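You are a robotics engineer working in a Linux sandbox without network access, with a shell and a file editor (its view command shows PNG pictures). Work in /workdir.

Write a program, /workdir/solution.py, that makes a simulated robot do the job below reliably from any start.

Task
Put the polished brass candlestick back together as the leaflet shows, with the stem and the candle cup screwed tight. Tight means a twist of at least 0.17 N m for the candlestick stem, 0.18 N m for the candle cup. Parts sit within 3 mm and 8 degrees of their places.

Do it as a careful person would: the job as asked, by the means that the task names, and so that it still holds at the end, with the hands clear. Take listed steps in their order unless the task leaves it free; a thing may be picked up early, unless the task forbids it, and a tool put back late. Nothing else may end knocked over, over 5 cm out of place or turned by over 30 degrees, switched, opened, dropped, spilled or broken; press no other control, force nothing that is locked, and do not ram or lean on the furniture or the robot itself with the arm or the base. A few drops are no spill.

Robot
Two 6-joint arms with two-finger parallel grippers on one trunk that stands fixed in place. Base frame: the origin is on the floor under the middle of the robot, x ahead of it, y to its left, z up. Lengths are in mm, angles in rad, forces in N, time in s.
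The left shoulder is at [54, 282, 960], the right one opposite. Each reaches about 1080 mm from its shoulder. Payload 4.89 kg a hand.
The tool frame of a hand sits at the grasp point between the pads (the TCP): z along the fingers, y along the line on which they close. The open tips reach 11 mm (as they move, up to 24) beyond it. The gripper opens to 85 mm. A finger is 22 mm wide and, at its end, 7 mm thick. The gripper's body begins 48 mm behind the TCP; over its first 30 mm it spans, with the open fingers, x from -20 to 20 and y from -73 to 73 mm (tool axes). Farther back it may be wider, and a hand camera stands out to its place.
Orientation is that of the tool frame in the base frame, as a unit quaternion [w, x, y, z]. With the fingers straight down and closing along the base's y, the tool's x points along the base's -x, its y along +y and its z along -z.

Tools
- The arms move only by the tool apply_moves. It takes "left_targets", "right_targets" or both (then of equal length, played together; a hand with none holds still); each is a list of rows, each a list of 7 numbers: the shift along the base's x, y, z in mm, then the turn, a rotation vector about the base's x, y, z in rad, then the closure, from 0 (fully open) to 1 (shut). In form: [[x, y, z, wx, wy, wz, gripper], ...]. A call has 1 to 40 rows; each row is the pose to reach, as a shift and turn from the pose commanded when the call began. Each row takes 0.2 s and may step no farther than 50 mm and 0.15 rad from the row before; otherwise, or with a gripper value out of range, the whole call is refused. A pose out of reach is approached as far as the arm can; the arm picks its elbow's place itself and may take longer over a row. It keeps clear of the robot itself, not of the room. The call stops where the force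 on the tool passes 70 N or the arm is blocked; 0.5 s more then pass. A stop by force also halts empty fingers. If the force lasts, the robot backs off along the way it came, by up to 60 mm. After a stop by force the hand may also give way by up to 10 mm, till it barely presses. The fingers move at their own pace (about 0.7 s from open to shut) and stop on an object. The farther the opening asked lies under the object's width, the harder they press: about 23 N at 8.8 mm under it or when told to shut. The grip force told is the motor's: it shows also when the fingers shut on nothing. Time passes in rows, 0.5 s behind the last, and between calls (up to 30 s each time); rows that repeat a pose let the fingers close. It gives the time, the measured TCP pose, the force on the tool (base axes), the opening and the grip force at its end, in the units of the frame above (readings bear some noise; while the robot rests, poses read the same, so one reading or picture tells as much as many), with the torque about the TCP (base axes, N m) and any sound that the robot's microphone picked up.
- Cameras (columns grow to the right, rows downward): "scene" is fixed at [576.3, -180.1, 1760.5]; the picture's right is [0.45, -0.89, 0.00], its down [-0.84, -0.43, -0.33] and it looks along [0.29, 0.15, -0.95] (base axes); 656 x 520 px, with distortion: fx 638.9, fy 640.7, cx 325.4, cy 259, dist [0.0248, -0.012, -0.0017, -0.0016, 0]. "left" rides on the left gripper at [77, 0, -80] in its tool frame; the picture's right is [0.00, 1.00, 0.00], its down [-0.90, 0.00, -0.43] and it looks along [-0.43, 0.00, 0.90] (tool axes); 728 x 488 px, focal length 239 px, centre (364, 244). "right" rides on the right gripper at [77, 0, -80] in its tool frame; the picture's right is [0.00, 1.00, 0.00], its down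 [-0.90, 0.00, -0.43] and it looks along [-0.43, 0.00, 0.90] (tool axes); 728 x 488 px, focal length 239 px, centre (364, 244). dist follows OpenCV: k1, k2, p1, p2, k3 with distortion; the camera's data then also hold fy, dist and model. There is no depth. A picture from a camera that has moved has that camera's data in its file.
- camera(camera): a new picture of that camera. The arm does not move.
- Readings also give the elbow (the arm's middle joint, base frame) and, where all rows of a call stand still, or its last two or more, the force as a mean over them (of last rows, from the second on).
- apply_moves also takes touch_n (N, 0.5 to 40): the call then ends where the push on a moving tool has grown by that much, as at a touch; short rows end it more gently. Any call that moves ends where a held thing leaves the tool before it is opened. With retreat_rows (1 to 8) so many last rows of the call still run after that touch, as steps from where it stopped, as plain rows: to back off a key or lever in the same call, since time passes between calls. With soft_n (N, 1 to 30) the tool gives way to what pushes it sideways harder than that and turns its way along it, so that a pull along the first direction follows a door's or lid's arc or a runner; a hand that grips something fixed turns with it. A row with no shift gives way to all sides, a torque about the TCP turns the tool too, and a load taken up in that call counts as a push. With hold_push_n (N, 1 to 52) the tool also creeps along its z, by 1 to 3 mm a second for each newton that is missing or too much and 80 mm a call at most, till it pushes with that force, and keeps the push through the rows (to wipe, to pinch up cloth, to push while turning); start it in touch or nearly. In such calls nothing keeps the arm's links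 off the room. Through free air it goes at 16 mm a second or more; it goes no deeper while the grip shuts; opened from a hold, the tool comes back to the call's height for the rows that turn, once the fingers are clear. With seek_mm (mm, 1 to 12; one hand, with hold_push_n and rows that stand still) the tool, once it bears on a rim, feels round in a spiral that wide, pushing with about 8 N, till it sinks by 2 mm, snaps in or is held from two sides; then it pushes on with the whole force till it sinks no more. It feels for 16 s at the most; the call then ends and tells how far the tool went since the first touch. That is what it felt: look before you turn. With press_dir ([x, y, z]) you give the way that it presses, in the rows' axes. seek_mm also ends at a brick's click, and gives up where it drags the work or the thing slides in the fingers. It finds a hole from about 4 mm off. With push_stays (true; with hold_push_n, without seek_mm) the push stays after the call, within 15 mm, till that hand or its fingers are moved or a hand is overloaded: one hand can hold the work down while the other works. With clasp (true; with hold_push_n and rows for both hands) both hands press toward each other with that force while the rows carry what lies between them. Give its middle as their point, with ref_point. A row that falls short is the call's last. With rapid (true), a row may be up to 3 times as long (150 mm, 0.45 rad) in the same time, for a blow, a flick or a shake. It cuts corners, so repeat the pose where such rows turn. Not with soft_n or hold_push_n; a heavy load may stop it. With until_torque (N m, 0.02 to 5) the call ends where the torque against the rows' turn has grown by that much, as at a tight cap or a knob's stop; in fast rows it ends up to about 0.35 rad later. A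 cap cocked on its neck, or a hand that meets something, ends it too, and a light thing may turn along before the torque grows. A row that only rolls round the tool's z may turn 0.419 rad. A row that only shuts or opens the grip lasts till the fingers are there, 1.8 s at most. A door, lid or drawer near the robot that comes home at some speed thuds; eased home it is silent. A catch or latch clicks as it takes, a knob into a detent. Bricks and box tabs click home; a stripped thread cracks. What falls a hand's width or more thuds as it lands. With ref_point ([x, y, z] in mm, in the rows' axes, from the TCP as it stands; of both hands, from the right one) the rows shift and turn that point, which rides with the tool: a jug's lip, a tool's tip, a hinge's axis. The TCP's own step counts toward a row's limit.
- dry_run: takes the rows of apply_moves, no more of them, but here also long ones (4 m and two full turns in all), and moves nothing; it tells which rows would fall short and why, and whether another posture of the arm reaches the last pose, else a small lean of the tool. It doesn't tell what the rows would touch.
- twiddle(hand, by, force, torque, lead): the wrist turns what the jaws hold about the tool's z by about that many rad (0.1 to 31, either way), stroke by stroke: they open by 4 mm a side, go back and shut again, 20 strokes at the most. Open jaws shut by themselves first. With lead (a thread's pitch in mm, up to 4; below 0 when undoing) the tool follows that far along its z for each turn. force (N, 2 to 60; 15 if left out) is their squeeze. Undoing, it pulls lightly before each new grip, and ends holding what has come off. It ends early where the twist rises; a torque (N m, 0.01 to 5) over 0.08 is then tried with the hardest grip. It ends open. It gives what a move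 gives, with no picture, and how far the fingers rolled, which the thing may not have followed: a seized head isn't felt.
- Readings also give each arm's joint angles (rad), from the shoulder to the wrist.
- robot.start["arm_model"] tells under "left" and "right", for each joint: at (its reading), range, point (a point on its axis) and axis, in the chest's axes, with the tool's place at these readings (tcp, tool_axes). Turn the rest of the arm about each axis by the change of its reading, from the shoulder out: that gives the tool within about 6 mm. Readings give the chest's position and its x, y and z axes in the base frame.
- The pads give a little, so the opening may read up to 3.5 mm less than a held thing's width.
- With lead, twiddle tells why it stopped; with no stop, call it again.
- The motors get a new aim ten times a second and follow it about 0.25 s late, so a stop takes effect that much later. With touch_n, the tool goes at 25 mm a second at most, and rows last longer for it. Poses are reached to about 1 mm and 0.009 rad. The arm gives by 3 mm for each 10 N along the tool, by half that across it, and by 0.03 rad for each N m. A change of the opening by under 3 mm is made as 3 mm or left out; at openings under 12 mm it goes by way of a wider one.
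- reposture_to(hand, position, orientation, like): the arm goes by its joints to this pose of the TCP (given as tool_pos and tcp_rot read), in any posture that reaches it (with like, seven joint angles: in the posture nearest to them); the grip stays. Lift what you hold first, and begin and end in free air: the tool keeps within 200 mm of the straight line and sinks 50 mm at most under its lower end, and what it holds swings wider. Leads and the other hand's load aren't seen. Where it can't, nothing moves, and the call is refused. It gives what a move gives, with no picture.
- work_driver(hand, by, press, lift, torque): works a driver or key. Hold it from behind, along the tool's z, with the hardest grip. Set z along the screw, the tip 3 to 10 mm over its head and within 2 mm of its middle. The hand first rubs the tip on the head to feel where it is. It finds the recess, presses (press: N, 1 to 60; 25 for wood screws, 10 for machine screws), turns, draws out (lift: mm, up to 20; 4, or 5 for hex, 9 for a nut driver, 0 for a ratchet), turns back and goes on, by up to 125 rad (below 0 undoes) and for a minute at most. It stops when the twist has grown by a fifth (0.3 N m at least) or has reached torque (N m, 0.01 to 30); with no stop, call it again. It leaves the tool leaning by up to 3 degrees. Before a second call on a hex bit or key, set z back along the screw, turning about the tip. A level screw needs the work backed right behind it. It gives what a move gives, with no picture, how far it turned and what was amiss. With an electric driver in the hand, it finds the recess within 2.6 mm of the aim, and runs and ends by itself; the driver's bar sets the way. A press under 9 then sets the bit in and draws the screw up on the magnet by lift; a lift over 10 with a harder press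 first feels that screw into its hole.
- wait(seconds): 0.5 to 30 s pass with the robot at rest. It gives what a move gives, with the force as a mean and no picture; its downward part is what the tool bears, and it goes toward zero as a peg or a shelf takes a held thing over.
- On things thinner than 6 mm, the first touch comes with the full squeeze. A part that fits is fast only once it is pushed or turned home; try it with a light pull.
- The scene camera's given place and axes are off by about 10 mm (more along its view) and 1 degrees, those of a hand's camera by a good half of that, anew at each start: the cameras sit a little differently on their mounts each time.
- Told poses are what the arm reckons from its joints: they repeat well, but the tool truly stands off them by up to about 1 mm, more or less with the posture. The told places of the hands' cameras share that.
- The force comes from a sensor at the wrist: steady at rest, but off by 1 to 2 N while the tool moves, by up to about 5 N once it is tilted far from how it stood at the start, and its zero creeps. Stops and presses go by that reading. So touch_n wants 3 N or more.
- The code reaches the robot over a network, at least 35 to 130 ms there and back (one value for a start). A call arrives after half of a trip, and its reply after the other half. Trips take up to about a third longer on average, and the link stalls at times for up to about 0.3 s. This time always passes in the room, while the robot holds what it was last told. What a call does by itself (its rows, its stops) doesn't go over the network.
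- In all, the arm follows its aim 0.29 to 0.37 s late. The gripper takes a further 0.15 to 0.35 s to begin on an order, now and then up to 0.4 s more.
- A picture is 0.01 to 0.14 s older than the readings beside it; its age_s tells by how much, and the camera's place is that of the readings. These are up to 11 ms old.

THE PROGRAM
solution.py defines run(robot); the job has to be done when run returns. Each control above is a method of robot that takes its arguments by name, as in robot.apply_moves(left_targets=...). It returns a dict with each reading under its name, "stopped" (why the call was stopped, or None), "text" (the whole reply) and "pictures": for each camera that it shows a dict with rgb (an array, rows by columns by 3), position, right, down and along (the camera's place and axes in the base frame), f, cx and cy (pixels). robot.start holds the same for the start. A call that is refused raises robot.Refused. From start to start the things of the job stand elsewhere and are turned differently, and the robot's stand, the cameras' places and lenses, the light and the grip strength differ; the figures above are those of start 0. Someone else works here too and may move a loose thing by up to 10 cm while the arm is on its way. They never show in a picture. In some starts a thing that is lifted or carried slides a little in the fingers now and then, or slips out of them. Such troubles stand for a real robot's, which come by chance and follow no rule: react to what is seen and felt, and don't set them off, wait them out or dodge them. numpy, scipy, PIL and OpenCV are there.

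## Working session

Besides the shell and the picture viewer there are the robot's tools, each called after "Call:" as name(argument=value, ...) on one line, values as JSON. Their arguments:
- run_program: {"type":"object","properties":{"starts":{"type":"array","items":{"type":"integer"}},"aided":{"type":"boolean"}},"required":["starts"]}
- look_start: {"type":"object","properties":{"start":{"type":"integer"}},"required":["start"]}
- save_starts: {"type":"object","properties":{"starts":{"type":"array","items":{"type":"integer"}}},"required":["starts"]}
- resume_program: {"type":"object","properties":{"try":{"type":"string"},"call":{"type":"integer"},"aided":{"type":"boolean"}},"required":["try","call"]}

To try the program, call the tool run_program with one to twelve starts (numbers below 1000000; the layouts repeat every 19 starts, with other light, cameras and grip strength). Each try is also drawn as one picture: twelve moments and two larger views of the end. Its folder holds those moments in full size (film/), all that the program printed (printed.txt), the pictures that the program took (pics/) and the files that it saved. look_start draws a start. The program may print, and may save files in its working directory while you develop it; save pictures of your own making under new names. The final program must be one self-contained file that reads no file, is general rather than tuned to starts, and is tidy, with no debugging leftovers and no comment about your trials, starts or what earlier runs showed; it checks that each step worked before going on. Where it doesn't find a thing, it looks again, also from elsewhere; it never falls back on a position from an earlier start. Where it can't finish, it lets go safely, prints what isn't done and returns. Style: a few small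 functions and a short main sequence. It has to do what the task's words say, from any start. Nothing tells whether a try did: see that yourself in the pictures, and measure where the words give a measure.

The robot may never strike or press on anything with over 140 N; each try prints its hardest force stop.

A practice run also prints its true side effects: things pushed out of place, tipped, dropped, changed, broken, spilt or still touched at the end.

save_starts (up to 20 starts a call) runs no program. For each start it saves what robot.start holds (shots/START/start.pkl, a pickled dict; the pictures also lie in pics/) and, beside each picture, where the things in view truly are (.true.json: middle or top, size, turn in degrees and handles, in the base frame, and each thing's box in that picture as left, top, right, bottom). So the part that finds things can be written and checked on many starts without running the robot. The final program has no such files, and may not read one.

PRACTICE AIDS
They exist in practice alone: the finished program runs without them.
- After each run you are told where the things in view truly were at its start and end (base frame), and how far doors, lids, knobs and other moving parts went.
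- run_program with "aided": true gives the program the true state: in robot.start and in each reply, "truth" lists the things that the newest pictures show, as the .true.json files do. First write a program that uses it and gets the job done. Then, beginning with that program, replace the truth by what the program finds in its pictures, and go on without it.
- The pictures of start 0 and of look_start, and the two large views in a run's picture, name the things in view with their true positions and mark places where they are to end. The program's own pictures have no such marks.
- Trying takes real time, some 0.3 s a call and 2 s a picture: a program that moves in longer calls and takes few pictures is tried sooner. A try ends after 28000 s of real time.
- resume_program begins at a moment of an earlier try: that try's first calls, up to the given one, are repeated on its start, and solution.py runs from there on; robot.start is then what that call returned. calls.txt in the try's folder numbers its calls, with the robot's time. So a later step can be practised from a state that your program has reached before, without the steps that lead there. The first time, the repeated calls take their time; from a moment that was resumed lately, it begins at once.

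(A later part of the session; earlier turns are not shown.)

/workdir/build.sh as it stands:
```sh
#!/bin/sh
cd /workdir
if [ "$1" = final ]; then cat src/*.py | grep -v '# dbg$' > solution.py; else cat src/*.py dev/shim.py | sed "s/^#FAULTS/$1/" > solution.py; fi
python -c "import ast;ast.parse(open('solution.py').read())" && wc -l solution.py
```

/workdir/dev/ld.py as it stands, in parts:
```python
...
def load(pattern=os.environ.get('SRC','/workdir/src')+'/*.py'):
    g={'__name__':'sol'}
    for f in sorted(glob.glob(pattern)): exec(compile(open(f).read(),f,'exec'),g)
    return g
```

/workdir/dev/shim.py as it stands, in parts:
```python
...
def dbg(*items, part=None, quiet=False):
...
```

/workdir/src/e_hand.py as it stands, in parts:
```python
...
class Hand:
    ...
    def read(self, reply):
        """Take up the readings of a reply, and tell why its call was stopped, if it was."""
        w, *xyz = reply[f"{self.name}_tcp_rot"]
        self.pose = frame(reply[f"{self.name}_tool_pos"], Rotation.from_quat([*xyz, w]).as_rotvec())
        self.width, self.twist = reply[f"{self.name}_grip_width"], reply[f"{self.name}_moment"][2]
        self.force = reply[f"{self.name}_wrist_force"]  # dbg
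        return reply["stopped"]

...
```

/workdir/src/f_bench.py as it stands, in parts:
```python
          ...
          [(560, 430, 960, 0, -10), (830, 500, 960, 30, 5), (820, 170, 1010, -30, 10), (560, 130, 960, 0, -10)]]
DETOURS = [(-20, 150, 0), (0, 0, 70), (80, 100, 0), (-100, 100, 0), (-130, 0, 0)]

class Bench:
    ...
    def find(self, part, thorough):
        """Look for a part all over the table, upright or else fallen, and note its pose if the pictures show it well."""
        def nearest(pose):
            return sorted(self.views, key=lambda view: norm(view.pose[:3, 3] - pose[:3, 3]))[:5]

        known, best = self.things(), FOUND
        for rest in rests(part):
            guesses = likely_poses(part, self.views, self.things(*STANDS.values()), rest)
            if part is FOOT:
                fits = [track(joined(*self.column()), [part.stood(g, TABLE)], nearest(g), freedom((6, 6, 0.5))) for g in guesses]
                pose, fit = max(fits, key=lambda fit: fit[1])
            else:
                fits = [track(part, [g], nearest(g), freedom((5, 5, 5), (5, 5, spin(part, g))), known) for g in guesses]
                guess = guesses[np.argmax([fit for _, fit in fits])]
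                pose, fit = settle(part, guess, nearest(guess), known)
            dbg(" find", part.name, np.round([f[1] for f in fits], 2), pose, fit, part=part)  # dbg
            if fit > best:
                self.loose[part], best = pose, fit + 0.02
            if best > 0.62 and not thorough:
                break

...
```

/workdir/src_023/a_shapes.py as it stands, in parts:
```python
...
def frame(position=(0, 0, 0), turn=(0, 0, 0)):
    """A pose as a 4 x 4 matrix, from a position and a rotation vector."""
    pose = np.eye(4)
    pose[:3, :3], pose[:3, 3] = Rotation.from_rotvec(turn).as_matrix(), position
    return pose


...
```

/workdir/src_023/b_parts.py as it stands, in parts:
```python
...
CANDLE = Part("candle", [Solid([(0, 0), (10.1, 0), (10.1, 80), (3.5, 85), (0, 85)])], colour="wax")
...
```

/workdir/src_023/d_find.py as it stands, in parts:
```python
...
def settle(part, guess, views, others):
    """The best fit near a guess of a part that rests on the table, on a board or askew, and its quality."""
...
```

View /workdir/tmp/a.png

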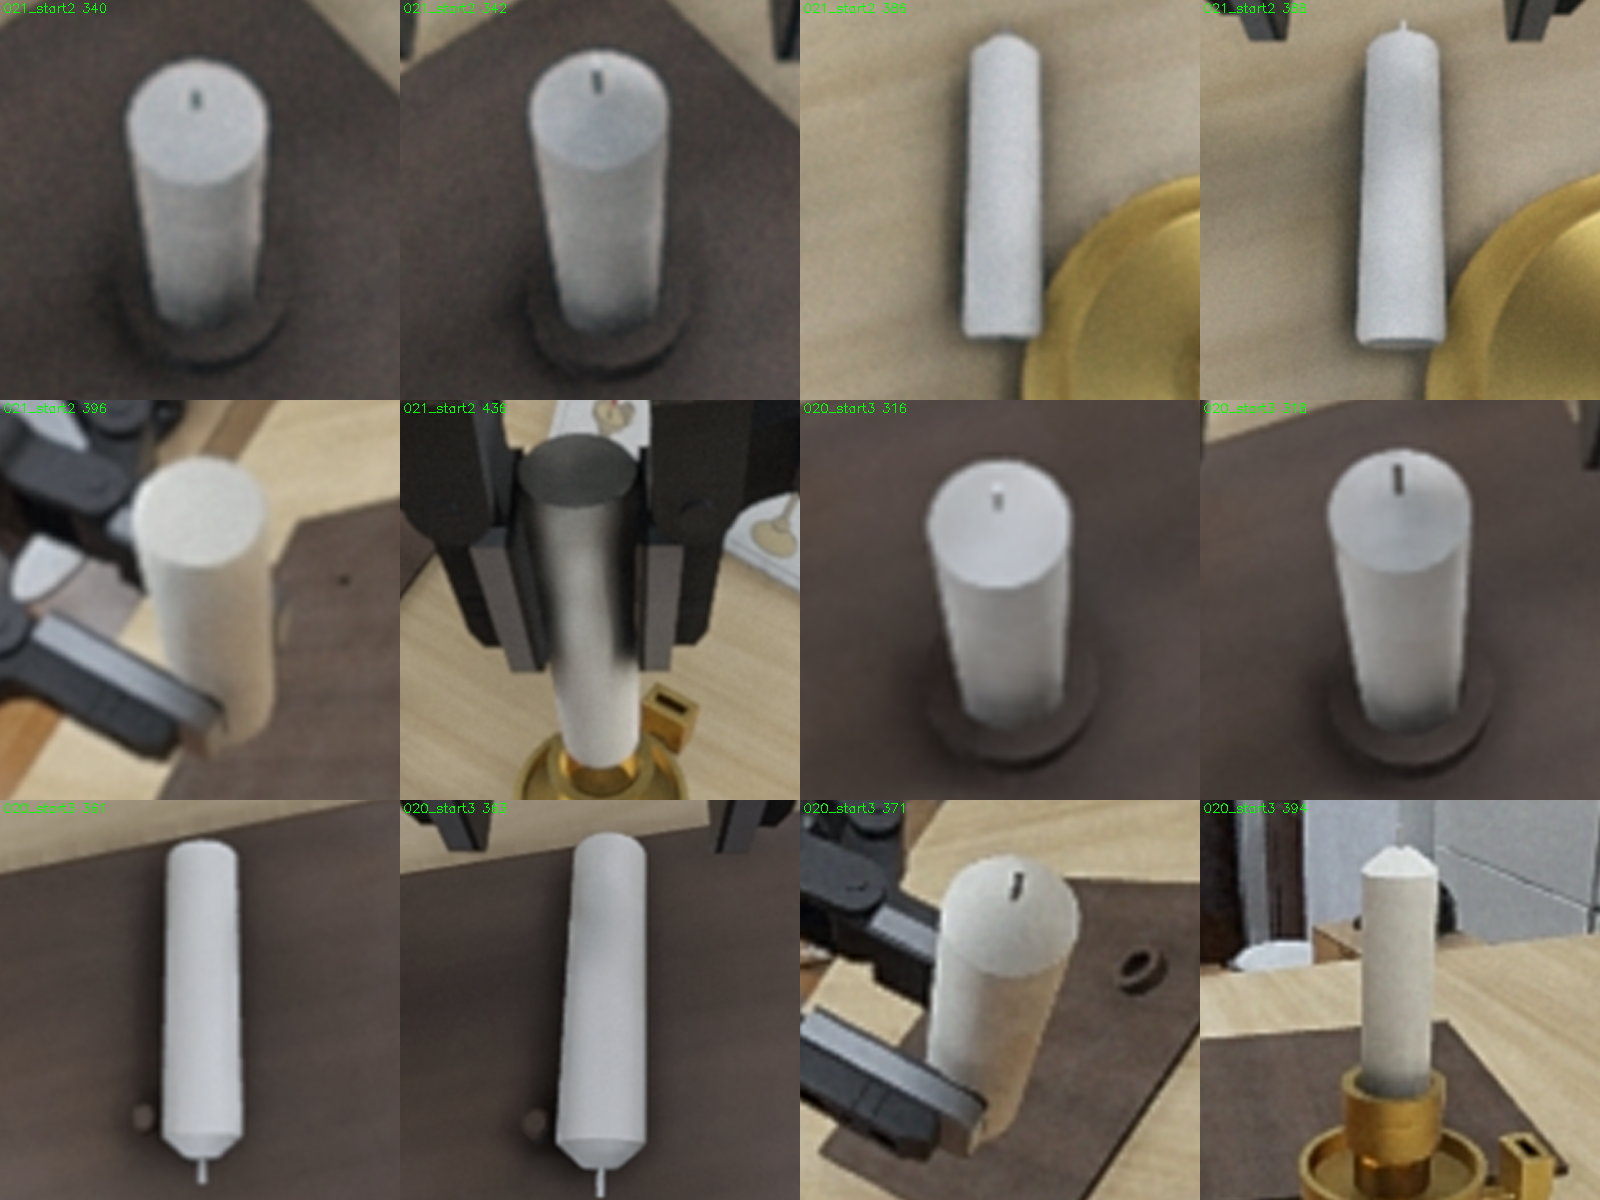

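```bash
cd /workdir; rm -f runs/019*/tracks.pkl runs/020_start2/tracks.pkl; python - <<'E'
def sub(f,a,b):
    s=open(f).read(); assert s.count(a)==1,(f,a,s.count(a)); open(f,'w').write(s.replace(a,b))
sub('src/f_bench.py','''                pose, fit = settle(part, guess, nearest(guess), known)
''','''                ends = [guess, guess @ END_FOR_END] if part is CANDLE and any(rest) else [guess]
                pose, fit = max((settle(part, end, nearest(guess), known) for end in ends), key=lambda fit: fit[1])
''')
sub('src/f_bench.py','''DETOURS = [''','''END_FOR_END = frame((0, 0, 80), (np.pi, 0, 0))  # a lying candle looks much the same either way round
DETOURS = [''')
E
./build.sh
cat > dev/summ.sh <<'E'
#!/bin/sh
# summ.sh RUNPREFIX : twists and troubles
for d in /workdir/runs/$1_start*; do echo "$(basename $d): $(grep wrung $d/dbg.txt | awk '{printf "%s/%s ", $3, $5}') | $(grep -E 'TROUBLE|sought|Traceback' $d/dbg.txt | cut -c1-70 | tr '\n' ';')"; done
E
chmod +x dev/summ.sh
```

```text
1228 solution.py
```

Call:
run_program(starts=[38,29,30,31,32,33,34,35,36,37,39,40], aided=true)

```text
start 38: the program ran to its end; ended at 711 s after 255 calls; force stops 0; side effects: none; picture: runs/024_start38/film.png
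truly, at the start (base frame, mm): candlestick foot middle [803.0, -89.0, 771.0], turned 121.0 degrees; lotus collar middle [847.0, 82.0, 754.0], turned -129.0 degrees; screen bracket middle [835.0, -313.0, 760.0], turned 86.0 degrees; drip pan middle [731.0, 163.0, 751.0], turned 161.0 degrees; altar candle middle [945.0, 135.0, 790.0], turned -87.0 degrees; butterfly screen middle [898.0, -349.0, 804.0], turned -88.0 degrees; candlestick stem middle [940.0, 245.0, 799.0], turned -87.0 degrees; candle cup middle [815.0, -477.0, 765.0], turned 30.0 degrees; first candlestick board middle [882.0, 202.0, 750.0], turned -87.0 degrees; second candlestick board middle [842.0, -351.0, 753.0], turned -88.0 degrees
truly, at the end (base frame, mm): candlestick foot middle [766.0, -57.0, 771.0], turned 108.0 degrees; lotus collar middle [765.0, -58.0, 786.0], turned -140.0 degrees; screen bracket middle [785.0, -59.0, 879.0], turned -94.0 degrees; drip pan middle [766.0, -58.0, 886.0], turned 151.0 degrees; altar candle middle [765.0, -57.0, 942.0], turned -88.0 degrees; butterfly screen middle [810.0, -60.0, 927.0], turned -94.0 degrees; candlestick stem middle [766.0, -57.0, 843.0], turned -116.0 degrees; candle cup middle [766.0, -57.0, 902.0], turned 2.0 degrees; second candlestick board middle [842.0, -351.0, 753.0], turned -88.0 degrees; first candlestick board middle [882.0, 202.0, 750.0], turned -87.0 degrees

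start 29: the program ran to its end; ended at 683 s after 238 calls; force stops 0; side effects: none; picture: runs/024_start29/film.png
truly, at the start (base frame, mm): candlestick foot middle [670.0, -32.0, 771.0], turned 161.0 degrees; lotus collar middle [629.0, 398.0, 754.0], turned 91.0 degrees; screen bracket middle [693.0, -430.0, 760.0], turned -128.0 degrees; drip pan middle [644.0, 138.0, 752.0], turned 85.0 degrees; altar candle middle [765.0, 184.0, 790.0], turned -102.0 degrees; butterfly screen middle [743.0, -344.0, 804.0], turned -85.0 degrees; candlestick stem middle [787.0, 292.0, 799.0], turned -102.0 degrees; candle cup middle [654.0, -328.0, 765.0], turned -105.0 degrees; first candlestick board middle [721.0, 265.0, 750.0], turned -102.0 degrees; second candlestick board middle [687.0, -350.0, 753.0], turned -85.0 degrees
truly, at the end (base frame, mm): candlestick foot middle [670.0, -32.0, 771.0], turned 159.0 degrees; lotus collar middle [671.0, -32.0, 786.0], turned 90.0 degrees; screen bracket middle [687.0, -42.0, 879.0], turned -122.0 degrees; drip pan middle [671.0, -32.0, 886.0], turned 105.0 degrees; altar candle middle [670.0, -32.0, 942.0], turned -101.0 degrees; butterfly screen middle [709.0, -55.0, 927.0], turned -121.0 degrees; candlestick stem middle [670.0, -32.0, 843.0], turned -135.0 degrees; candle cup middle [670.0, -32.0, 902.0], turned -143.0 degrees; second candlestick board middle [683.0, -350.0, 753.0], turned -85.0 degrees; first candlestick board middle [721.0, 265.0, 750.0], turned -102.0 degrees

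start 30: the program ran to its end; ended at 879 s after 350 calls; force stops 0; side effects: none; picture: runs/024_start30/film.png
truly, at the start (base frame, mm): candlestick foot middle [775.0, 29.0, 771.0], turned -154.0 degrees; lotus collar middle [846.0, 339.0, 754.0], turned -166.0 degrees; screen bracket middle [637.0, -364.0, 760.0], turned -155.0 degrees; drip pan middle [676.0, 407.0, 753.0], turned -25.0 degrees; altar candle middle [797.0, 251.0, 790.0], turned -85.0 degrees; butterfly screen middle [748.0, -298.0, 804.0], turned -95.0 degrees; candlestick stem middle [788.0, 361.0, 799.0], turned -85.0 degrees; candle cup middle [706.0, -345.0, 765.0], turned 17.0 degrees; first candlestick board middle [732.0, 316.0, 750.0], turned -85.0 degrees; candlestick leaflet middle [1011.0, 123.0, 873.0], turned -87.0 degrees; second candlestick board middle [692.0, -292.0, 753.0], turned -95.0 degrees
truly, at the end (base frame, mm): candlestick foot middle [752.0, 14.0, 771.0], turned -154.0 degrees; lotus collar middle [752.0, 14.0, 786.0], turned 169.0 degrees; screen bracket middle [771.0, 12.0, 879.0], turned -98.0 degrees; drip pan middle [752.0, 14.0, 886.0], turned -36.0 degrees; altar candle middle [752.0, 14.0, 942.0], turned -87.0 degrees; butterfly screen middle [797.0, 8.0, 927.0], turned -98.0 degrees; candlestick stem middle [752.0, 14.0, 843.0], turned -106.0 degrees; candle cup middle [752.0, 14.0, 902.0], turned 22.0 degrees; second candlestick board middle [692.0, -292.0, 753.0], turned -95.0 degrees; first candlestick board middle [732.0, 316.0, 750.0], turned -85.0 degrees
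collar: the left hand stopped in row 4 (left hand): the held thing left the tool; the commanded pose is now the measured one
bracket: the bracket is no longer where it was

start 31: the program ran to its end; ended at 707 s after 256 calls; force stops 0; side effects: none; picture: runs/024_start31/film.png
truly, at the start (base frame, mm): candlestick foot middle [811.0, -67.0, 771.0], turned 146.0 degrees; lotus collar middle [692.0, 250.0, 754.0], turned 151.0 degrees; screen bracket middle [675.0, -386.0, 760.0], turned -100.0 degrees; drip pan middle [808.0, 353.0, 753.0], turned 47.0 degrees; altar candle middle [808.0, 155.0, 790.0], turned -95.0 degrees; butterfly screen middle [804.0, -357.0, 804.0], turned -99.0 degrees; candlestick stem middle [818.0, 264.0, 799.0], turned -95.0 degrees; candle cup middle [721.0, -326.0, 765.0], turned -150.0 degrees; second candlestick board middle [748.0, -348.0, 753.0], turned -99.0 degrees; first candlestick board middle [755.0, 230.0, 750.0], turned -95.0 degrees
truly, at the end (base frame, mm): candlestick foot middle [773.0, -44.0, 771.0], turned 126.0 degrees; lotus collar middle [774.0, -44.0, 786.0], turned 141.0 degrees; screen bracket middle [792.0, -48.0, 879.0], turned -102.0 degrees; drip pan middle [773.0, -45.0, 886.0], turned 33.0 degrees; altar candle middle [772.0, -45.0, 942.0], turned -96.0 degrees; butterfly screen middle [817.0, -53.0, 927.0], turned -103.0 degrees; candlestick stem middle [773.0, -44.0, 843.0], turned -129.0 degrees; candle cup middle [773.0, -44.0, 902.0], turned -178.0 degrees; second candlestick board middle [748.0, -348.0, 753.0], turned -99.0 degrees; first candlestick board middle [755.0, 230.0, 750.0], turned -95.0 degrees

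start 32: the program ran to its end; ended at 798 s after 326 calls; force stops 0; side effects: none; picture: runs/024_start32/film.png
truly, at the start (base frame, mm): candlestick foot middle [744.0, -35.0, 771.0], turned 120.0 degrees; lotus collar middle [695.0, 342.0, 754.0], turned -122.0 degrees; screen bracket middle [638.0, -297.0, 760.0], turned -77.0 degrees; drip pan middle [613.0, 348.0, 753.0], turned 105.0 degrees; altar candle middle [778.0, 206.0, 790.0], turned -84.0 degrees; butterfly screen middle [751.0, -335.0, 804.0], turned -90.0 degrees; candlestick stem middle [767.0, 315.0, 799.0], turned -84.0 degrees; candle cup middle [703.0, -357.0, 765.0], turned -84.0 degrees; second candlestick board middle [694.0, -335.0, 753.0], turned -90.0 degrees; first candlestick board middle [711.0, 269.0, 750.0], turned -84.0 degrees
truly, at the end (base frame, mm): candlestick foot middle [744.0, -35.0, 771.0], turned 120.0 degrees; lotus collar middle [745.0, -36.0, 786.0], turned -129.0 degrees; screen bracket middle [763.0, -39.0, 879.0], turned -99.0 degrees; drip pan middle [744.0, -36.0, 886.0], turned 90.0 degrees; altar candle middle [744.0, -36.0, 942.0], turned -85.0 degrees; butterfly screen middle [788.0, -43.0, 927.0], turned -99.0 degrees; candlestick stem middle [744.0, -35.0, 843.0], turned -108.0 degrees; candle cup middle [744.0, -35.0, 902.0], turned -82.0 degrees; second candlestick board middle [694.0, -335.0, 753.0], turned -90.0 degrees; first candlestick board middle [711.0, 269.0, 750.0], turned -84.0 degrees
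cup: the cup bore a twist of only 0.23 N m

start 33: the program ran to its end; ended at 777 s after 279 calls; force stops 0; side effects: none; picture: runs/024_start33/film.png
truly, at the start (base frame, mm): candlestick foot middle [808.0, -106.0, 771.0], turned 173.0 degrees; lotus collar middle [879.0, 114.0, 754.0], turned -115.0 degrees; screen bracket middle [677.0, -358.0, 760.0], turned 29.0 degrees; drip pan middle [692.0, 261.0, 753.0], turned -26.0 degrees; altar candle middle [808.0, 81.0, 790.0], turned -99.0 degrees; butterfly screen middle [805.0, -380.0, 804.0], turned -77.0 degrees; candlestick stem middle [825.0, 190.0, 799.0], turned -99.0 degrees; candle cup middle [726.0, -465.0, 765.0], turned 90.0 degrees; second candlestick board middle [750.0, -393.0, 753.0], turned -77.0 degrees; first candlestick board middle [760.0, 159.0, 750.0], turned -99.0 degrees
truly, at the end (base frame, mm): candlestick foot middle [757.0, -67.0, 771.0], turned 160.0 degrees; lotus collar middle [757.0, -66.0, 786.0], turned -135.0 degrees; screen bracket middle [776.0, -69.0, 879.0], turned -97.0 degrees; drip pan middle [757.0, -67.0, 886.0], turned -39.0 degrees; altar candle middle [757.0, -67.0, 942.0], turned -99.0 degrees; butterfly screen middle [804.0, -72.0, 927.0], turned -97.0 degrees; candlestick stem middle [757.0, -67.0, 843.0], turned -120.0 degrees; candle cup middle [757.0, -67.0, 902.0], turned 79.0 degrees; second candlestick board middle [750.0, -393.0, 753.0], turned -77.0 degrees; first candlestick board middle [760.0, 159.0, 750.0], turned -99.0 degrees
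bracket: the bracket is no longer where it was

start 34: the program ran to its end; ended at 676 s after 251 calls; force stops 0; side effects: none; picture: runs/024_start34/film.png
truly, at the start (base frame, mm): candlestick foot middle [772.0, -119.0, 771.0], turned -84.0 degrees; lotus collar middle [782.0, 41.0, 754.0], turned 23.0 degrees; screen bracket middle [745.0, -477.0, 760.0], turned 126.0 degrees; drip pan middle [713.0, 300.0, 753.0], turned 96.0 degrees; altar candle middle [868.0, 96.0, 790.0], turned -88.0 degrees; butterfly screen middle [834.0, -472.0, 804.0], turned -98.0 degrees; candlestick stem middle [865.0, 206.0, 799.0], turned -88.0 degrees; candle cup middle [784.0, -412.0, 765.0], turned -36.0 degrees; second candlestick board middle [777.0, -465.0, 753.0], turned -98.0 degrees; first candlestick board middle [806.0, 164.0, 750.0], turned -88.0 degrees
truly, at the end (base frame, mm): candlestick foot middle [735.0, -98.0, 771.0], turned -102.0 degrees; lotus collar middle [736.0, -98.0, 786.0], turned 6.0 degrees; screen bracket middle [754.0, -101.0, 879.0], turned -101.0 degrees; drip pan middle [736.0, -98.0, 886.0], turned 130.0 degrees; altar candle middle [735.0, -98.0, 942.0], turned -88.0 degrees; butterfly screen middle [780.0, -106.0, 927.0], turned -101.0 degrees; candlestick stem middle [735.0, -98.0, 843.0], turned -123.0 degrees; candle cup middle [735.0, -98.0, 902.0], turned -22.0 degrees; second candlestick board middle [776.0, -465.0, 753.0], turned -98.0 degrees; first candlestick board middle [806.0, 164.0, 750.0], turned -88.0 degrees

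start 35: the program ran to its end; ended at 669 s after 247 calls; force stops 0; side effects: none; picture: runs/024_start35/film.png
truly, at the start (base frame, mm): candlestick foot middle [765.0, -186.0, 771.0], turned -6.0 degrees; lotus collar middle [655.0, 94.0, 754.0], turned -29.0 degrees; screen bracket middle [726.0, -413.0, 760.0], turned -23.0 degrees; drip pan middle [762.0, 103.0, 753.0], turned -4.0 degrees; altar candle middle [833.0, 38.0, 790.0], turned -80.0 degrees; butterfly screen middle [780.0, -458.0, 804.0], turned -90.0 degrees; candlestick stem middle [815.0, 146.0, 799.0], turned -80.0 degrees; candle cup middle [728.0, -555.0, 765.0], turned -179.0 degrees; second candlestick board middle [723.0, -458.0, 753.0], turned -90.0 degrees; first candlestick board middle [762.0, 97.0, 750.0], turned -80.0 degrees
truly, at the end (base frame, mm): candlestick foot middle [765.0, -186.0, 771.0], turned -7.0 degrees; lotus collar middle [765.0, -185.0, 786.0], turned -29.0 degrees; screen bracket middle [784.0, -187.0, 879.0], turned -94.0 degrees; drip pan middle [765.0, -185.0, 886.0], turned 6.0 degrees; altar candle middle [764.0, -186.0, 942.0], turned -80.0 degrees; butterfly screen middle [810.0, -189.0, 927.0], turned -94.0 degrees; candlestick stem middle [765.0, -186.0, 843.0], turned -101.0 degrees; candle cup middle [765.0, -186.0, 902.0], turned 160.0 degrees; second candlestick board middle [723.0, -458.0, 753.0], turned -90.0 degrees; first candlestick board middle [762.0, 97.0, 750.0], turned -80.0 degrees

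start 36: the program ran to its end; ended at 765 s after 284 calls; force stops 0; side effects: none; picture: runs/024_start36/film.png
truly, at the start (base frame, mm): candlestick foot middle [818.0, 35.0, 771.0], turned 34.0 degrees; lotus collar middle [669.0, 289.0, 753.0], turned -141.0 degrees; screen bracket middle [784.0, -251.0, 760.0], turned -155.0 degrees; drip pan middle [775.0, 321.0, 753.0], turned -61.0 degrees; altar candle middle [870.0, 225.0, 790.0], turned -95.0 degrees; butterfly screen middle [841.0, -310.0, 804.0], turned -90.0 degrees; candlestick stem middle [879.0, 334.0, 799.0], turned -95.0 degrees; candle cup middle [727.0, -304.0, 765.0], turned -108.0 degrees; first candlestick board middle [816.0, 299.0, 750.0], turned -95.0 degrees; second candlestick board middle [785.0, -310.0, 753.0], turned -90.0 degrees
truly, at the end (base frame, mm): candlestick foot middle [759.0, 3.0, 771.0], turned 35.0 degrees; lotus collar middle [759.0, 3.0, 786.0], turned -149.0 degrees; screen bracket middle [778.0, 3.0, 879.0], turned -91.0 degrees; drip pan middle [759.0, 3.0, 886.0], turned -110.0 degrees; altar candle middle [758.0, 3.0, 942.0], turned -92.0 degrees; butterfly screen middle [803.0, 2.0, 927.0], turned -92.0 degrees; candlestick stem middle [759.0, 3.0, 843.0], turned -118.0 degrees; candle cup middle [759.0, 3.0, 902.0], turned -130.0 degrees; second candlestick board middle [785.0, -310.0, 753.0], turned -90.0 degrees; first candlestick board middle [816.0, 299.0, 750.0], turned -95.0 degrees
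pan: the pan is no longer where it was

start 37: the program ran to its end; ended at 708 s after 264 calls; force stops 0; side effects: none; picture: runs/024_start37/film.png
truly, at the start (base frame, mm): candlestick foot middle [816.0, -75.0, 771.0], turned 82.0 degrees; lotus collar middle [717.0, 188.0, 754.0], turned 32.0 degrees; screen bracket middle [732.0, -277.0, 760.0], turned 155.0 degrees; drip pan middle [768.0, 386.0, 753.0], turned 168.0 degrees; altar candle middle [858.0, 215.0, 790.0], turned -99.0 degrees; butterfly screen middle [840.0, -352.0, 804.0], turned -86.0 degrees; candlestick stem middle [875.0, 324.0, 799.0], turned -99.0 degrees; candle cup middle [803.0, -434.0, 765.0], turned -175.0 degrees; second candlestick board middle [784.0, -357.0, 753.0], turned -86.0 degrees; first candlestick board middle [810.0, 294.0, 750.0], turned -99.0 degrees
truly, at the end (base frame, mm): candlestick foot middle [775.0, -42.0, 771.0], turned 75.0 degrees; lotus collar middle [776.0, -43.0, 786.0], turned 32.0 degrees; screen bracket middle [794.0, -44.0, 879.0], turned -94.0 degrees; drip pan middle [776.0, -43.0, 886.0], turned 157.0 degrees; altar candle middle [775.0, -43.0, 942.0], turned -101.0 degrees; butterfly screen middle [822.0, -46.0, 927.0], turned -94.0 degrees; candlestick stem middle [775.0, -42.0, 843.0], turned -119.0 degrees; candle cup middle [775.0, -42.0, 902.0], turned 158.0 degrees; second candlestick board middle [784.0, -357.0, 753.0], turned -86.0 degrees; first candlestick board middle [810.0, 294.0, 750.0], turned -99.0 degrees

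start 39: the program ran to its end; ended at 721 s after 251 calls; force stops 0; side effects: none; picture: runs/024_start39/film.png
truly, at the start (base frame, mm): candlestick foot middle [747.0, -4.0, 771.0], turned 63.0 degrees; lotus collar middle [719.0, 224.0, 754.0], turned -44.0 degrees; screen bracket middle [710.0, -306.0, 760.0], turned -23.0 degrees; drip pan middle [597.0, 382.0, 753.0], turned 171.0 degrees; altar candle middle [784.0, 240.0, 790.0], turned -94.0 degrees; butterfly screen middle [758.0, -291.0, 804.0], turned -89.0 degrees; candlestick stem middle [791.0, 350.0, 799.0], turned -94.0 degrees; candle cup middle [620.0, -406.0, 765.0], turned 119.0 degrees; first candlestick board middle [728.0, 314.0, 750.0], turned -94.0 degrees; second candlestick board middle [701.0, -292.0, 753.0], turned -89.0 degrees
truly, at the end (base frame, mm): candlestick foot middle [746.0, -3.0, 771.0], turned 66.0 degrees; lotus collar middle [745.0, -2.0, 786.0], turned -58.0 degrees; screen bracket middle [765.0, -3.0, 879.0], turned -92.0 degrees; drip pan middle [746.0, -3.0, 886.0], turned 167.0 degrees; altar candle middle [745.0, -2.0, 942.0], turned -93.0 degrees; butterfly screen middle [791.0, -3.0, 927.0], turned -92.0 degrees; candlestick stem middle [746.0, -3.0, 843.0], turned -116.0 degrees; candle cup middle [746.0, -3.0, 902.0], turned 79.0 degrees; second candlestick board middle [701.0, -292.0, 753.0], turned -89.0 degrees; first candlestick board middle [728.0, 314.0, 750.0], turned -94.0 degrees

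start 40: the program ran to its end; ended at 800 s after 286 calls; force stops 0; side effects: none; picture: runs/024_start40/film.png
truly, at the start (base frame, mm): candlestick foot middle [857.0, 38.0, 771.0], turned 124.0 degrees; lotus collar middle [775.0, 309.0, 754.0], turned -21.0 degrees; screen bracket middle [777.0, -364.0, 760.0], turned -58.0 degrees; drip pan middle [762.0, 412.0, 753.0], turned 56.0 degrees; altar candle middle [876.0, 280.0, 790.0], turned -81.0 degrees; butterfly screen middle [826.0, -295.0, 804.0], turned -87.0 degrees; candlestick stem middle [859.0, 389.0, 799.0], turned -81.0 degrees; candle cup middle [770.0, -293.0, 765.0], turned 125.0 degrees; first candlestick board middle [806.0, 340.0, 750.0], turned -81.0 degrees; second candlestick board middle [769.0, -298.0, 753.0], turned -87.0 degrees
truly, at the end (base frame, mm): candlestick foot middle [770.0, -17.0, 771.0], turned 121.0 degrees; lotus collar middle [769.0, -17.0, 786.0], turned -2.0 degrees; screen bracket middle [789.0, -18.0, 879.0], turned -95.0 degrees; drip pan middle [770.0, -18.0, 886.0], turned 45.0 degrees; altar candle middle [770.0, -17.0, 942.0], turned -81.0 degrees; butterfly screen middle [817.0, -21.0, 927.0], turned -95.0 degrees; candlestick stem middle [770.0, -17.0, 843.0], turned -107.0 degrees; candle cup middle [770.0, -17.0, 902.0], turned 109.0 degrees; second candlestick board middle [769.0, -298.0, 753.0], turned -87.0 degrees; first candlestick board middle [806.0, 340.0, 750.0], turned -81.0 degrees
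collar: the collar is no longer where it was
```

```bash
cd /workdir; dev/summ.sh 024; grep -E "seen bracket|socket|twiddle the|load pan|seen pan|load cup|seen cup|  rest" runs/024_start29/dbg.txt | cut -c1-150 | sed -n '3,16p'; python - <<'E'
import pickle
L=pickle.load(open('runs/024_start32/log.pkl','rb'))
run=[]
for i,(n,k,r) in enumerate(L):
    for h in('left','right'):
        rows=k.get(h+'_targets')
        if rows and len(rows)==3 and abs(rows[0][5]+0.01)<1e-9: run.append((i,r[h+'_moment'][2],r[h+'_finger_force']))
print(run[0][2],' '.join('%d:%.2f'%x[:2] for x in run))
E
```

```text
024_start29: 0/0.31 0/0.30  | 
024_start30: 1/0.32 29/0.26  |  44 TROUBLE the left hand stopped in row 4 (left hand): the held thing;151 TROUBLE the bracket is no longer where it was;
024_start31: 1/0.35 3/0.30  |  55   sought [-1 -0.49 0.05 -0.08 0.02 -0.03] [0.0, 0.2, -0.2];
024_start32: 10/0.30 29/0.23 29/0.26  | 217 TROUBLE the cup bore a twist of only 0.23 N m;
024_start33: 1/0.29 0/0.31  | 109 TROUBLE the bracket is no longer where it was;266   sought [1.84 -0.65 -0.25 0.48 -0.09 0.08] [-1.2, -0.3, 0.8];
024_start34: 0/0.35 0/0.29  | 
024_start35: 8/0.31 0/0.34  | 
024_start36: 7/0.35 1/0.30  | 140 TROUBLE the pan is no longer where it was;
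024_start37: 0/0.29 4/0.34  | 
024_start38: 0/0.30 3/0.29  | 
024_start39: 0/0.41 11/0.33  |  43   sought [-2.07 0.93 0.34 -0.1 -0.4 -0.07] [-0.1, 0.1, -0.2];
024_start40: 8/0.33 0/0.30  |  37 TROUBLE the collar is no longer where it was; 80   sought [-1.72 -0.01 0.38 -0.28 -0.18 0.12] [0.3, 0.7, 0.1];273   sought [2.58 -0.8 -0.4 0.73 -0.31 0.15] [1.0, -0.4, 1.1];
 81   twiddle the twist at the wrist rose to the torque asked for <670.4 -31.6 859.0 y-3 t0.5> [0.8, -1.2, 0.0] 34.80
111   rest [0.19 0.36 -0.2 -0.13 0.1 0.28] [0.0, -0.5, 0.0]
117   seen bracket <669.2 -31.3 868.6 y6 t6.9> 0.65 [-1.06 0.64 1.06 0.11 6.88 1.59] ERR[0.2 -0.4 0.2] t7 y7
132   load pan <670.2 -31.4 940.3 y61 t1.5> 0.62 [-0.96 0.46 0.72 0.95 0.99 0.81] ERR[-0.7 0.5 0.8] t1 y234
135   load pan <670.0 -32.3 909.4 y61 t1.1> 0.63 [0.6 -0.16 -0.66 -0.23 -0.91 0.47] ERR[-1.1 0.7 -0.1] t2 y234
137   rest [0.1 -0.32 -0.48 -0.38 0.13 0.04] [-0.9, 0.1, 3.3]
143   seen pan <670.6 -31.5 880.5 y0 t1.8> 0.67 [0.53 0.32 -1.05 0.32 1.75 0] ERR[-0.2 1.5 -1.0] t0 y233
157   load cup <669.2 -31.8 939.1 y0 t0.6> 0.61 [-0.27 0.07 -0.27 -0.1 -0.16 0.14] ERR[-0.9 0.3 0.1] t1 y-15
160   load cup <670.3 -32.0 909.1 y0 t0.5> 0.62 [-0.21 -0.09 0.12 -0.44 -0.21 0.38] ERR[-0.9 0.1 1.1] t1 y-15
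162   rest [-0.35 0.65 0.43 -0.08 -0.15 -0.1] [1.1, -0.5, 1.5]
168   seen cup <670.0 -31.4 890.1 y-0 t0.7> 0.65 [-0.36 0.49 4.66 -0.37 0.54 -0] ERR[0.1 0.7 0.1] t0 y-15
173   twiddle the twist at the wrist rose to the torque asked for <670.1 -31.3 925.2 y-11 t0.6> [0.8, -0.7, 0.4] 44.90
182   seen cup <670.0 -31.5 885.0 y0 t1.0> 0.64 [-0.2 0.4 -0.59 -1 -0.19 0.01] ERR[-0.1 0.8 0.0] t0 y-53
196   socket 0 <670.3 -32.1 868.4 y-10 t0.1> [46 -7.82 151] 0.30 ERR[2.8 6.5 1.4] t0 y-32
24.0 84:0.17 85:0.14 86:0.14 87:0.09 88:0.09 89:0.05 90:0.11 91:0.16 92:0.20 93:0.27 94:0.29 186:0.18 187:0.17 188:0.15 189:0.13 190:0.11 191:0.09 192:0.07 193:0.04 194:0.01 195:0.07 196:0.12 197:0.17 198:0.22 199:0.24 200:0.16 201:0.14 202:0.22 203:0.20 204:0.19 205:0.17 206:0.15 207:0.11 208:0.10 209:0.15 210:0.12 211:0.10 212:0.07 213:0.04 214:0.00 215:0.05 234:0.22 235:0.26 236:0.20 237:0.20 238:0.17 239:0.22 240:0.14 241:0.13 242:0.13 243:0.08 244:0.10 245:0.06 246:0.01 247:0.07 248:0.12 249:0.21 250:0.23 251:0.27 252:0.28 253:0.24 254:0.27 255:0.24 256:0.21 257:0.22 258:0.21 259:0.18 260:0.15 261:0.15 262:0.12 263:0.08
```

View /workdir/runs/024_start29/film.png

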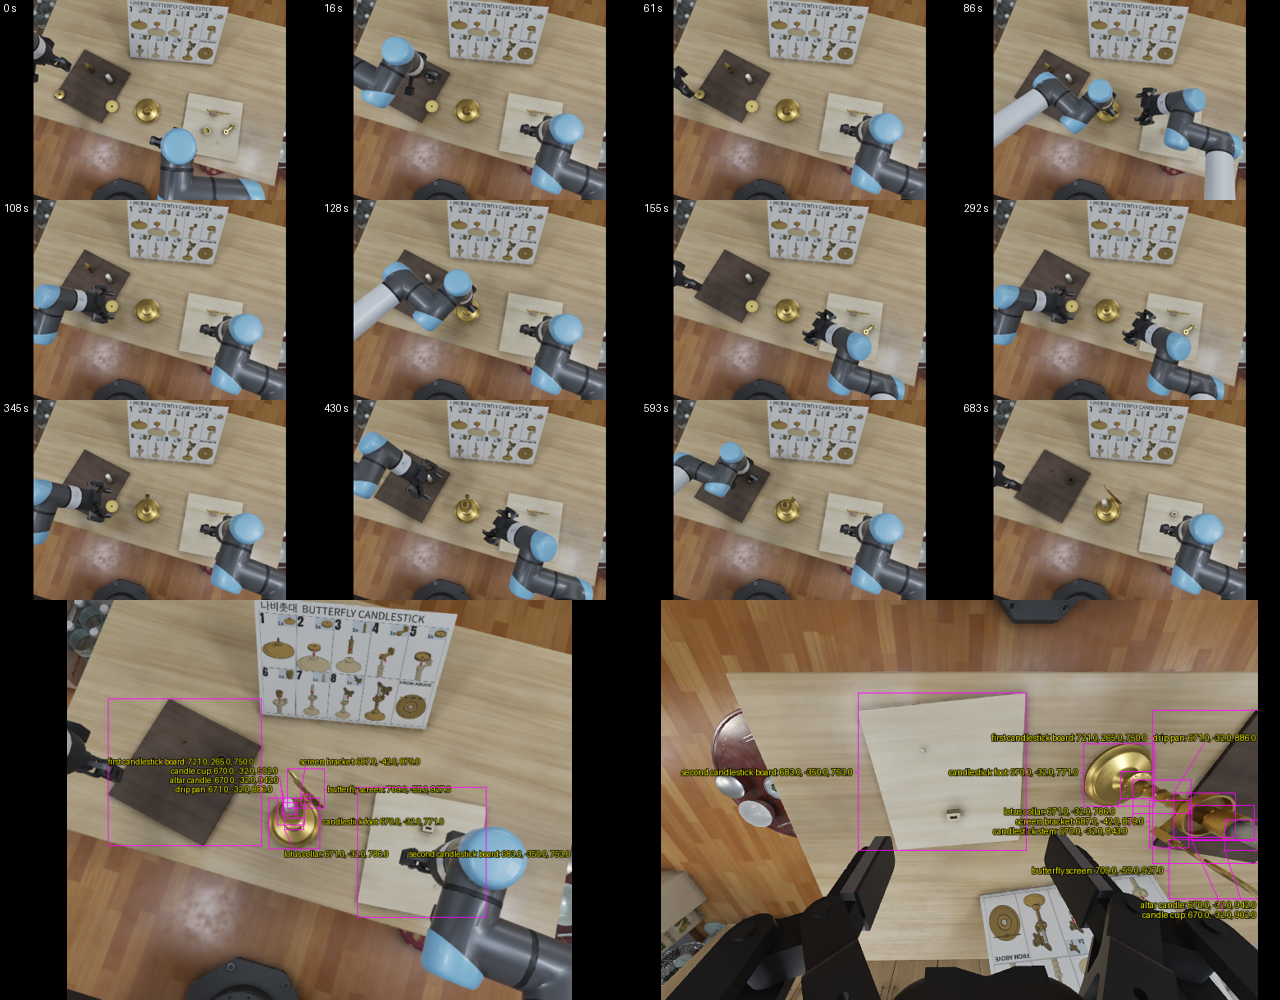

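```bash
cd /workdir; ls tmp | head -50; ls pics | head; ls runs/024_start29; grep -E "socket|screen" runs/024_start29/dbg.txt | cut -c1-150
```

```text
a.png
b.png
collect.py
dbg.txt
g.png
m1.png
m2.png
s1.txt
s2.txt
side.py
states.pkl
calls.txt
dbg.txt
film
film.png
log.pkl
pics
printed.txt
solution.py
states.pkl
 22  find screen [0.59 0.33 0.29 0.36 0.47] <747.4 -343.9 748.2 y-175 t4.1> 0.57 ERR[0.4 -0.4 0.2] t4 y5
 22  find screen [0.19 0.19 0.23 0.19 0.15] <725.1 -122.2 741.6 y126 t90.0> 0.23 ERR[-51.2 267.0 -62.4] t4 y5
196   socket 0 <670.3 -32.1 868.4 y-10 t0.1> [46 -7.82 151] 0.30 ERR[2.8 6.5 1.4] t0 y-32
196   socket 300 <670.7 -33.4 868.2 y-29 t0.1> [41.3 -23.4 151] 0.55 ERR[1.1 -1.0 1.3] t0 y-32
199   socket 0 <670.7 -32.6 868.3 y-30 t0.2> [41 -23.4 151] 0.61 ERR[0.9 -0.5 1.2] t0 y-32
207   socket 0 <670.9 -31.9 867.4 y-32 t0.1> [39.7 -24.7 151] 0.55 ERR[0.7 -0.4 0.5] t0 y-32
207 plan screen right 10.31 3 27 <740.1 -344.7 851.0 y95 t4.1>
210  look screen <743.3 -345.0 748.1 y-175 t1.8> 0.67 0.67 ERR[-1.4 0.3 0.3] t4 y5
212  look screen <743.4 -346.1 748.0 y-175 t2.0> 0.63 0.59 ERR[-1.4 -0.2 0.1] t4 y5
221   socket 0 <670.2 -32.0 867.3 y-32 t0.0> [39.4 -24.4 151] 0.53 ERR[0.1 -0.5 0.3] t0 y-32
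221   load screen <710.6 -55.7 936.9 y148 t0.9> 0.64 [0.42 0.79 0.02 0.56 -0.24 -0.02] ERR[0.1 -0.4 0.0] t1 y-32
224   socket 0 <669.6 -31.5 867.2 y-31 t0.1> [39 -23.8 151] 0.59 ERR[-0.5 0.2 0.2] t0 y-32
224   load screen <709.4 -56.4 905.5 y148 t0.6> 0.62 [0.06 -0.27 -0.63 0.54 -0.61 -0.26] ERR[-1.0 -0.9 -1.3] t0 y-32
232   socket 0 <669.8 -31.5 867.5 y-32 t0.1> [38.9 -24 151] 0.58 ERR[-0.3 0.1 0.4] t0 y-32
232   seen screen <709.5 -55.5 870.3 y-31 t0.8> 0.63 [0.55 0.2 -1.31 0.07 -0.8 1.17] ERR[-0.3 -0.6 -0.6] t0 y-31
```

```bash
cd /workdir; ./build.sh final; awk '{ if (length($0)>125) print FILENAME": "FNR": "length($0) }' solution.py | wc -l; awk '{ if (length($0)>132) print FNR": "length($0)": "$0 }' solution.py; python -m pyflakes solution.py 2>&1 | head; grep -n -E "dbg|open\(|truth|pickle" solution.py; head -12 solution.py; python - <<'E'
import ast
t=ast.parse(open('/workdir/solution.py').read())
names=[(n.end_lineno-n.lineno+1,n.name) for n in ast.walk(t) if isinstance(n,ast.FunctionDef)]
print(len(names),sorted(names)[::-1][:14])
src=open('/workdir/solution.py').read()
import re
print('unused:',[n for _,n in names if len(re.findall(r'\b'+n+r'\b',src))<2])
E
```

```text
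1120 solution.py
17
176: 139: FOOT = Part("foot", [Solid([(0, 0), (61.8, 0), (61.6, 4.5), (53.3, 10.6), (50.5, 13), (24, 21), (13, 32), (13, 40), (3.7, 40), (3.7, 60.3),
179: 135: STEM = Part("stem", [Solid([(0, 0), (11.2, 0), (11.2, 2.7), (8.6, 8.3), *NODES, (8.6, 69), (12, 73), (12, 75), (3.8, 75), (3.8, 100.3),
285: 137:         seen = (np.minimum(hit, first_hit(view.hands, eye, beside)) > depth - 1) & (abs(pixels - view.centre) < view.size / 2 - 4).all(1)
340: 134:         trials = np.vstack([best, best[rng.integers(20, size=200)] + rng.multivariate_normal(np.zeros(6), 0.6 * np.cov(best.T), 200)])
python3.13: No module named pyflakes
from collections import namedtuple
from functools import lru_cache
from itertools import permutations, product

import cv2
import numpy as np
from scipy.spatial.transform import Rotation

inv, norm = np.linalg.inv, np.linalg.norm


# ---------------------------------------------------------------- geometry
107 [(27, 'plan_grasp'), (25, 'close_on'), (23, 'seams'), (23, 'plan_meeting'), (22, 'likely_poses'), (20, 'find'), (19, 'tighten'), (19, 'survey'), (19, 'route'), (17, 'hand_over'), (17, '__init__'), (16, 'sight'), (16, 'put_on'), (16, 'inspect')]
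unused: ['run']
```

```bash
cd /workdir; grep -n -v '# dbg$' src/*.py | awk -F: '{l=$0; sub(/^[^:]*:[^:]*:/,"",l); if (length(l)>125) print $1":"$2": "l}'
```

```text
src/b_parts.py:10:         self.points, self.along, self.left, self.right = np.concatenate([*seams, *(s.seams() for s in solids)]).swapaxes(0, 1)
src/b_parts.py:29: WING = [(6, 0), (6, 51.3), (14.4, 45.3), (24.4, 40.8), (33.6, 43.6), (39, 53.5), (35.6, 65.8), (27.8, 71.2), (41, 75), (50.5, 87.5),
src/b_parts.py:31: FOOT = Part("foot", [Solid([(0, 0), (61.8, 0), (61.6, 4.5), (53.3, 10.6), (50.5, 13), (24, 21), (13, 32), (13, 40), (3.7, 40), (3.7, 60.3),
src/b_parts.py:34: STEM = Part("stem", [Solid([(0, 0), (11.2, 0), (11.2, 2.7), (8.6, 8.3), *NODES, (8.6, 69), (12, 73), (12, 75), (3.8, 75), (3.8, 100.3),
src/b_parts.py:39: CUP = Part("cup", [Solid([(0, 0), (11.5, 0), (11.3, 10.6), (13.5, 13), (15.3, 34), (12, 34), (10.9, 32), (10.8, 14), (0, 14)])])
src/c_vision.py:54:         seen = (np.minimum(hit, first_hit(view.hands, eye, beside)) > depth - 1) & (abs(pixels - view.centre) < view.size / 2 - 4).all(1)
src/c_vision.py:73:         return offset, self.length * (weight * np.maximum(match, 0)).sum(0) ** 2 / (0.3 + blur) / (1 + (offset / reach) ** 2) ** 2
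src/c_vision.py:109:         trials = np.vstack([best, best[rng.integers(20, size=200)] + rng.multivariate_normal(np.zeros(6), 0.6 * np.cov(best.T), 200)])
src/d_find.py:63:     fits = [track(part, [part.stood(guess, level)], views, freedom((5, 5, 0.5), (0, 0, turn)), others) for level in (BOARD, TABLE)]
src/e_hand.py:100:         self.mount = inv(refine(fingers, search(fingers, np.eye(4), views, slack), views, slack, reaches=(4, 3, 2, 1, 1))) @ MOUNT
src/f_bench.py:13:     """The two hands and what they know: the poses of the loose parts, of their stands, and of the parts seated on the foot."""
src/f_bench.py:40:         """The poses of a way that is clear of all that is known and within the wrist's roll, with as few stops as will do."""
src/f_bench.py:92:                 fits = [track(joined(*self.column()), [part.stood(g, TABLE)], nearest(g), freedom((6, 6, 0.5))) for g in guesses]
src/g_steps.py:35:     return [foot @ frame((0, 0, step.height), (0, 0, np.radians(yaw))) for yaw in (range(0, 360, 15) if step.part.round else [4])]
src/g_steps.py:145:     stations = [bench.loose[FOOT] @ frame(turn=(0, 0, np.radians(-bearing * hand.side))) for bearing in (70, 55, 85, 40, 100)]
src/g_steps.py:240:         slack = freedom((2, 2, 2), (3, 3, 3)) if bench.holder(part) else freedom((4, 4, 0.4), (tilt, tilt, spin(part, pose) / 2))
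src/g_steps.py:425:     if step is not SLIDE_FOOT and not bench.holder(step.part) and (step.part not in bench.loose or off_seat(bench, step) < 40):
```

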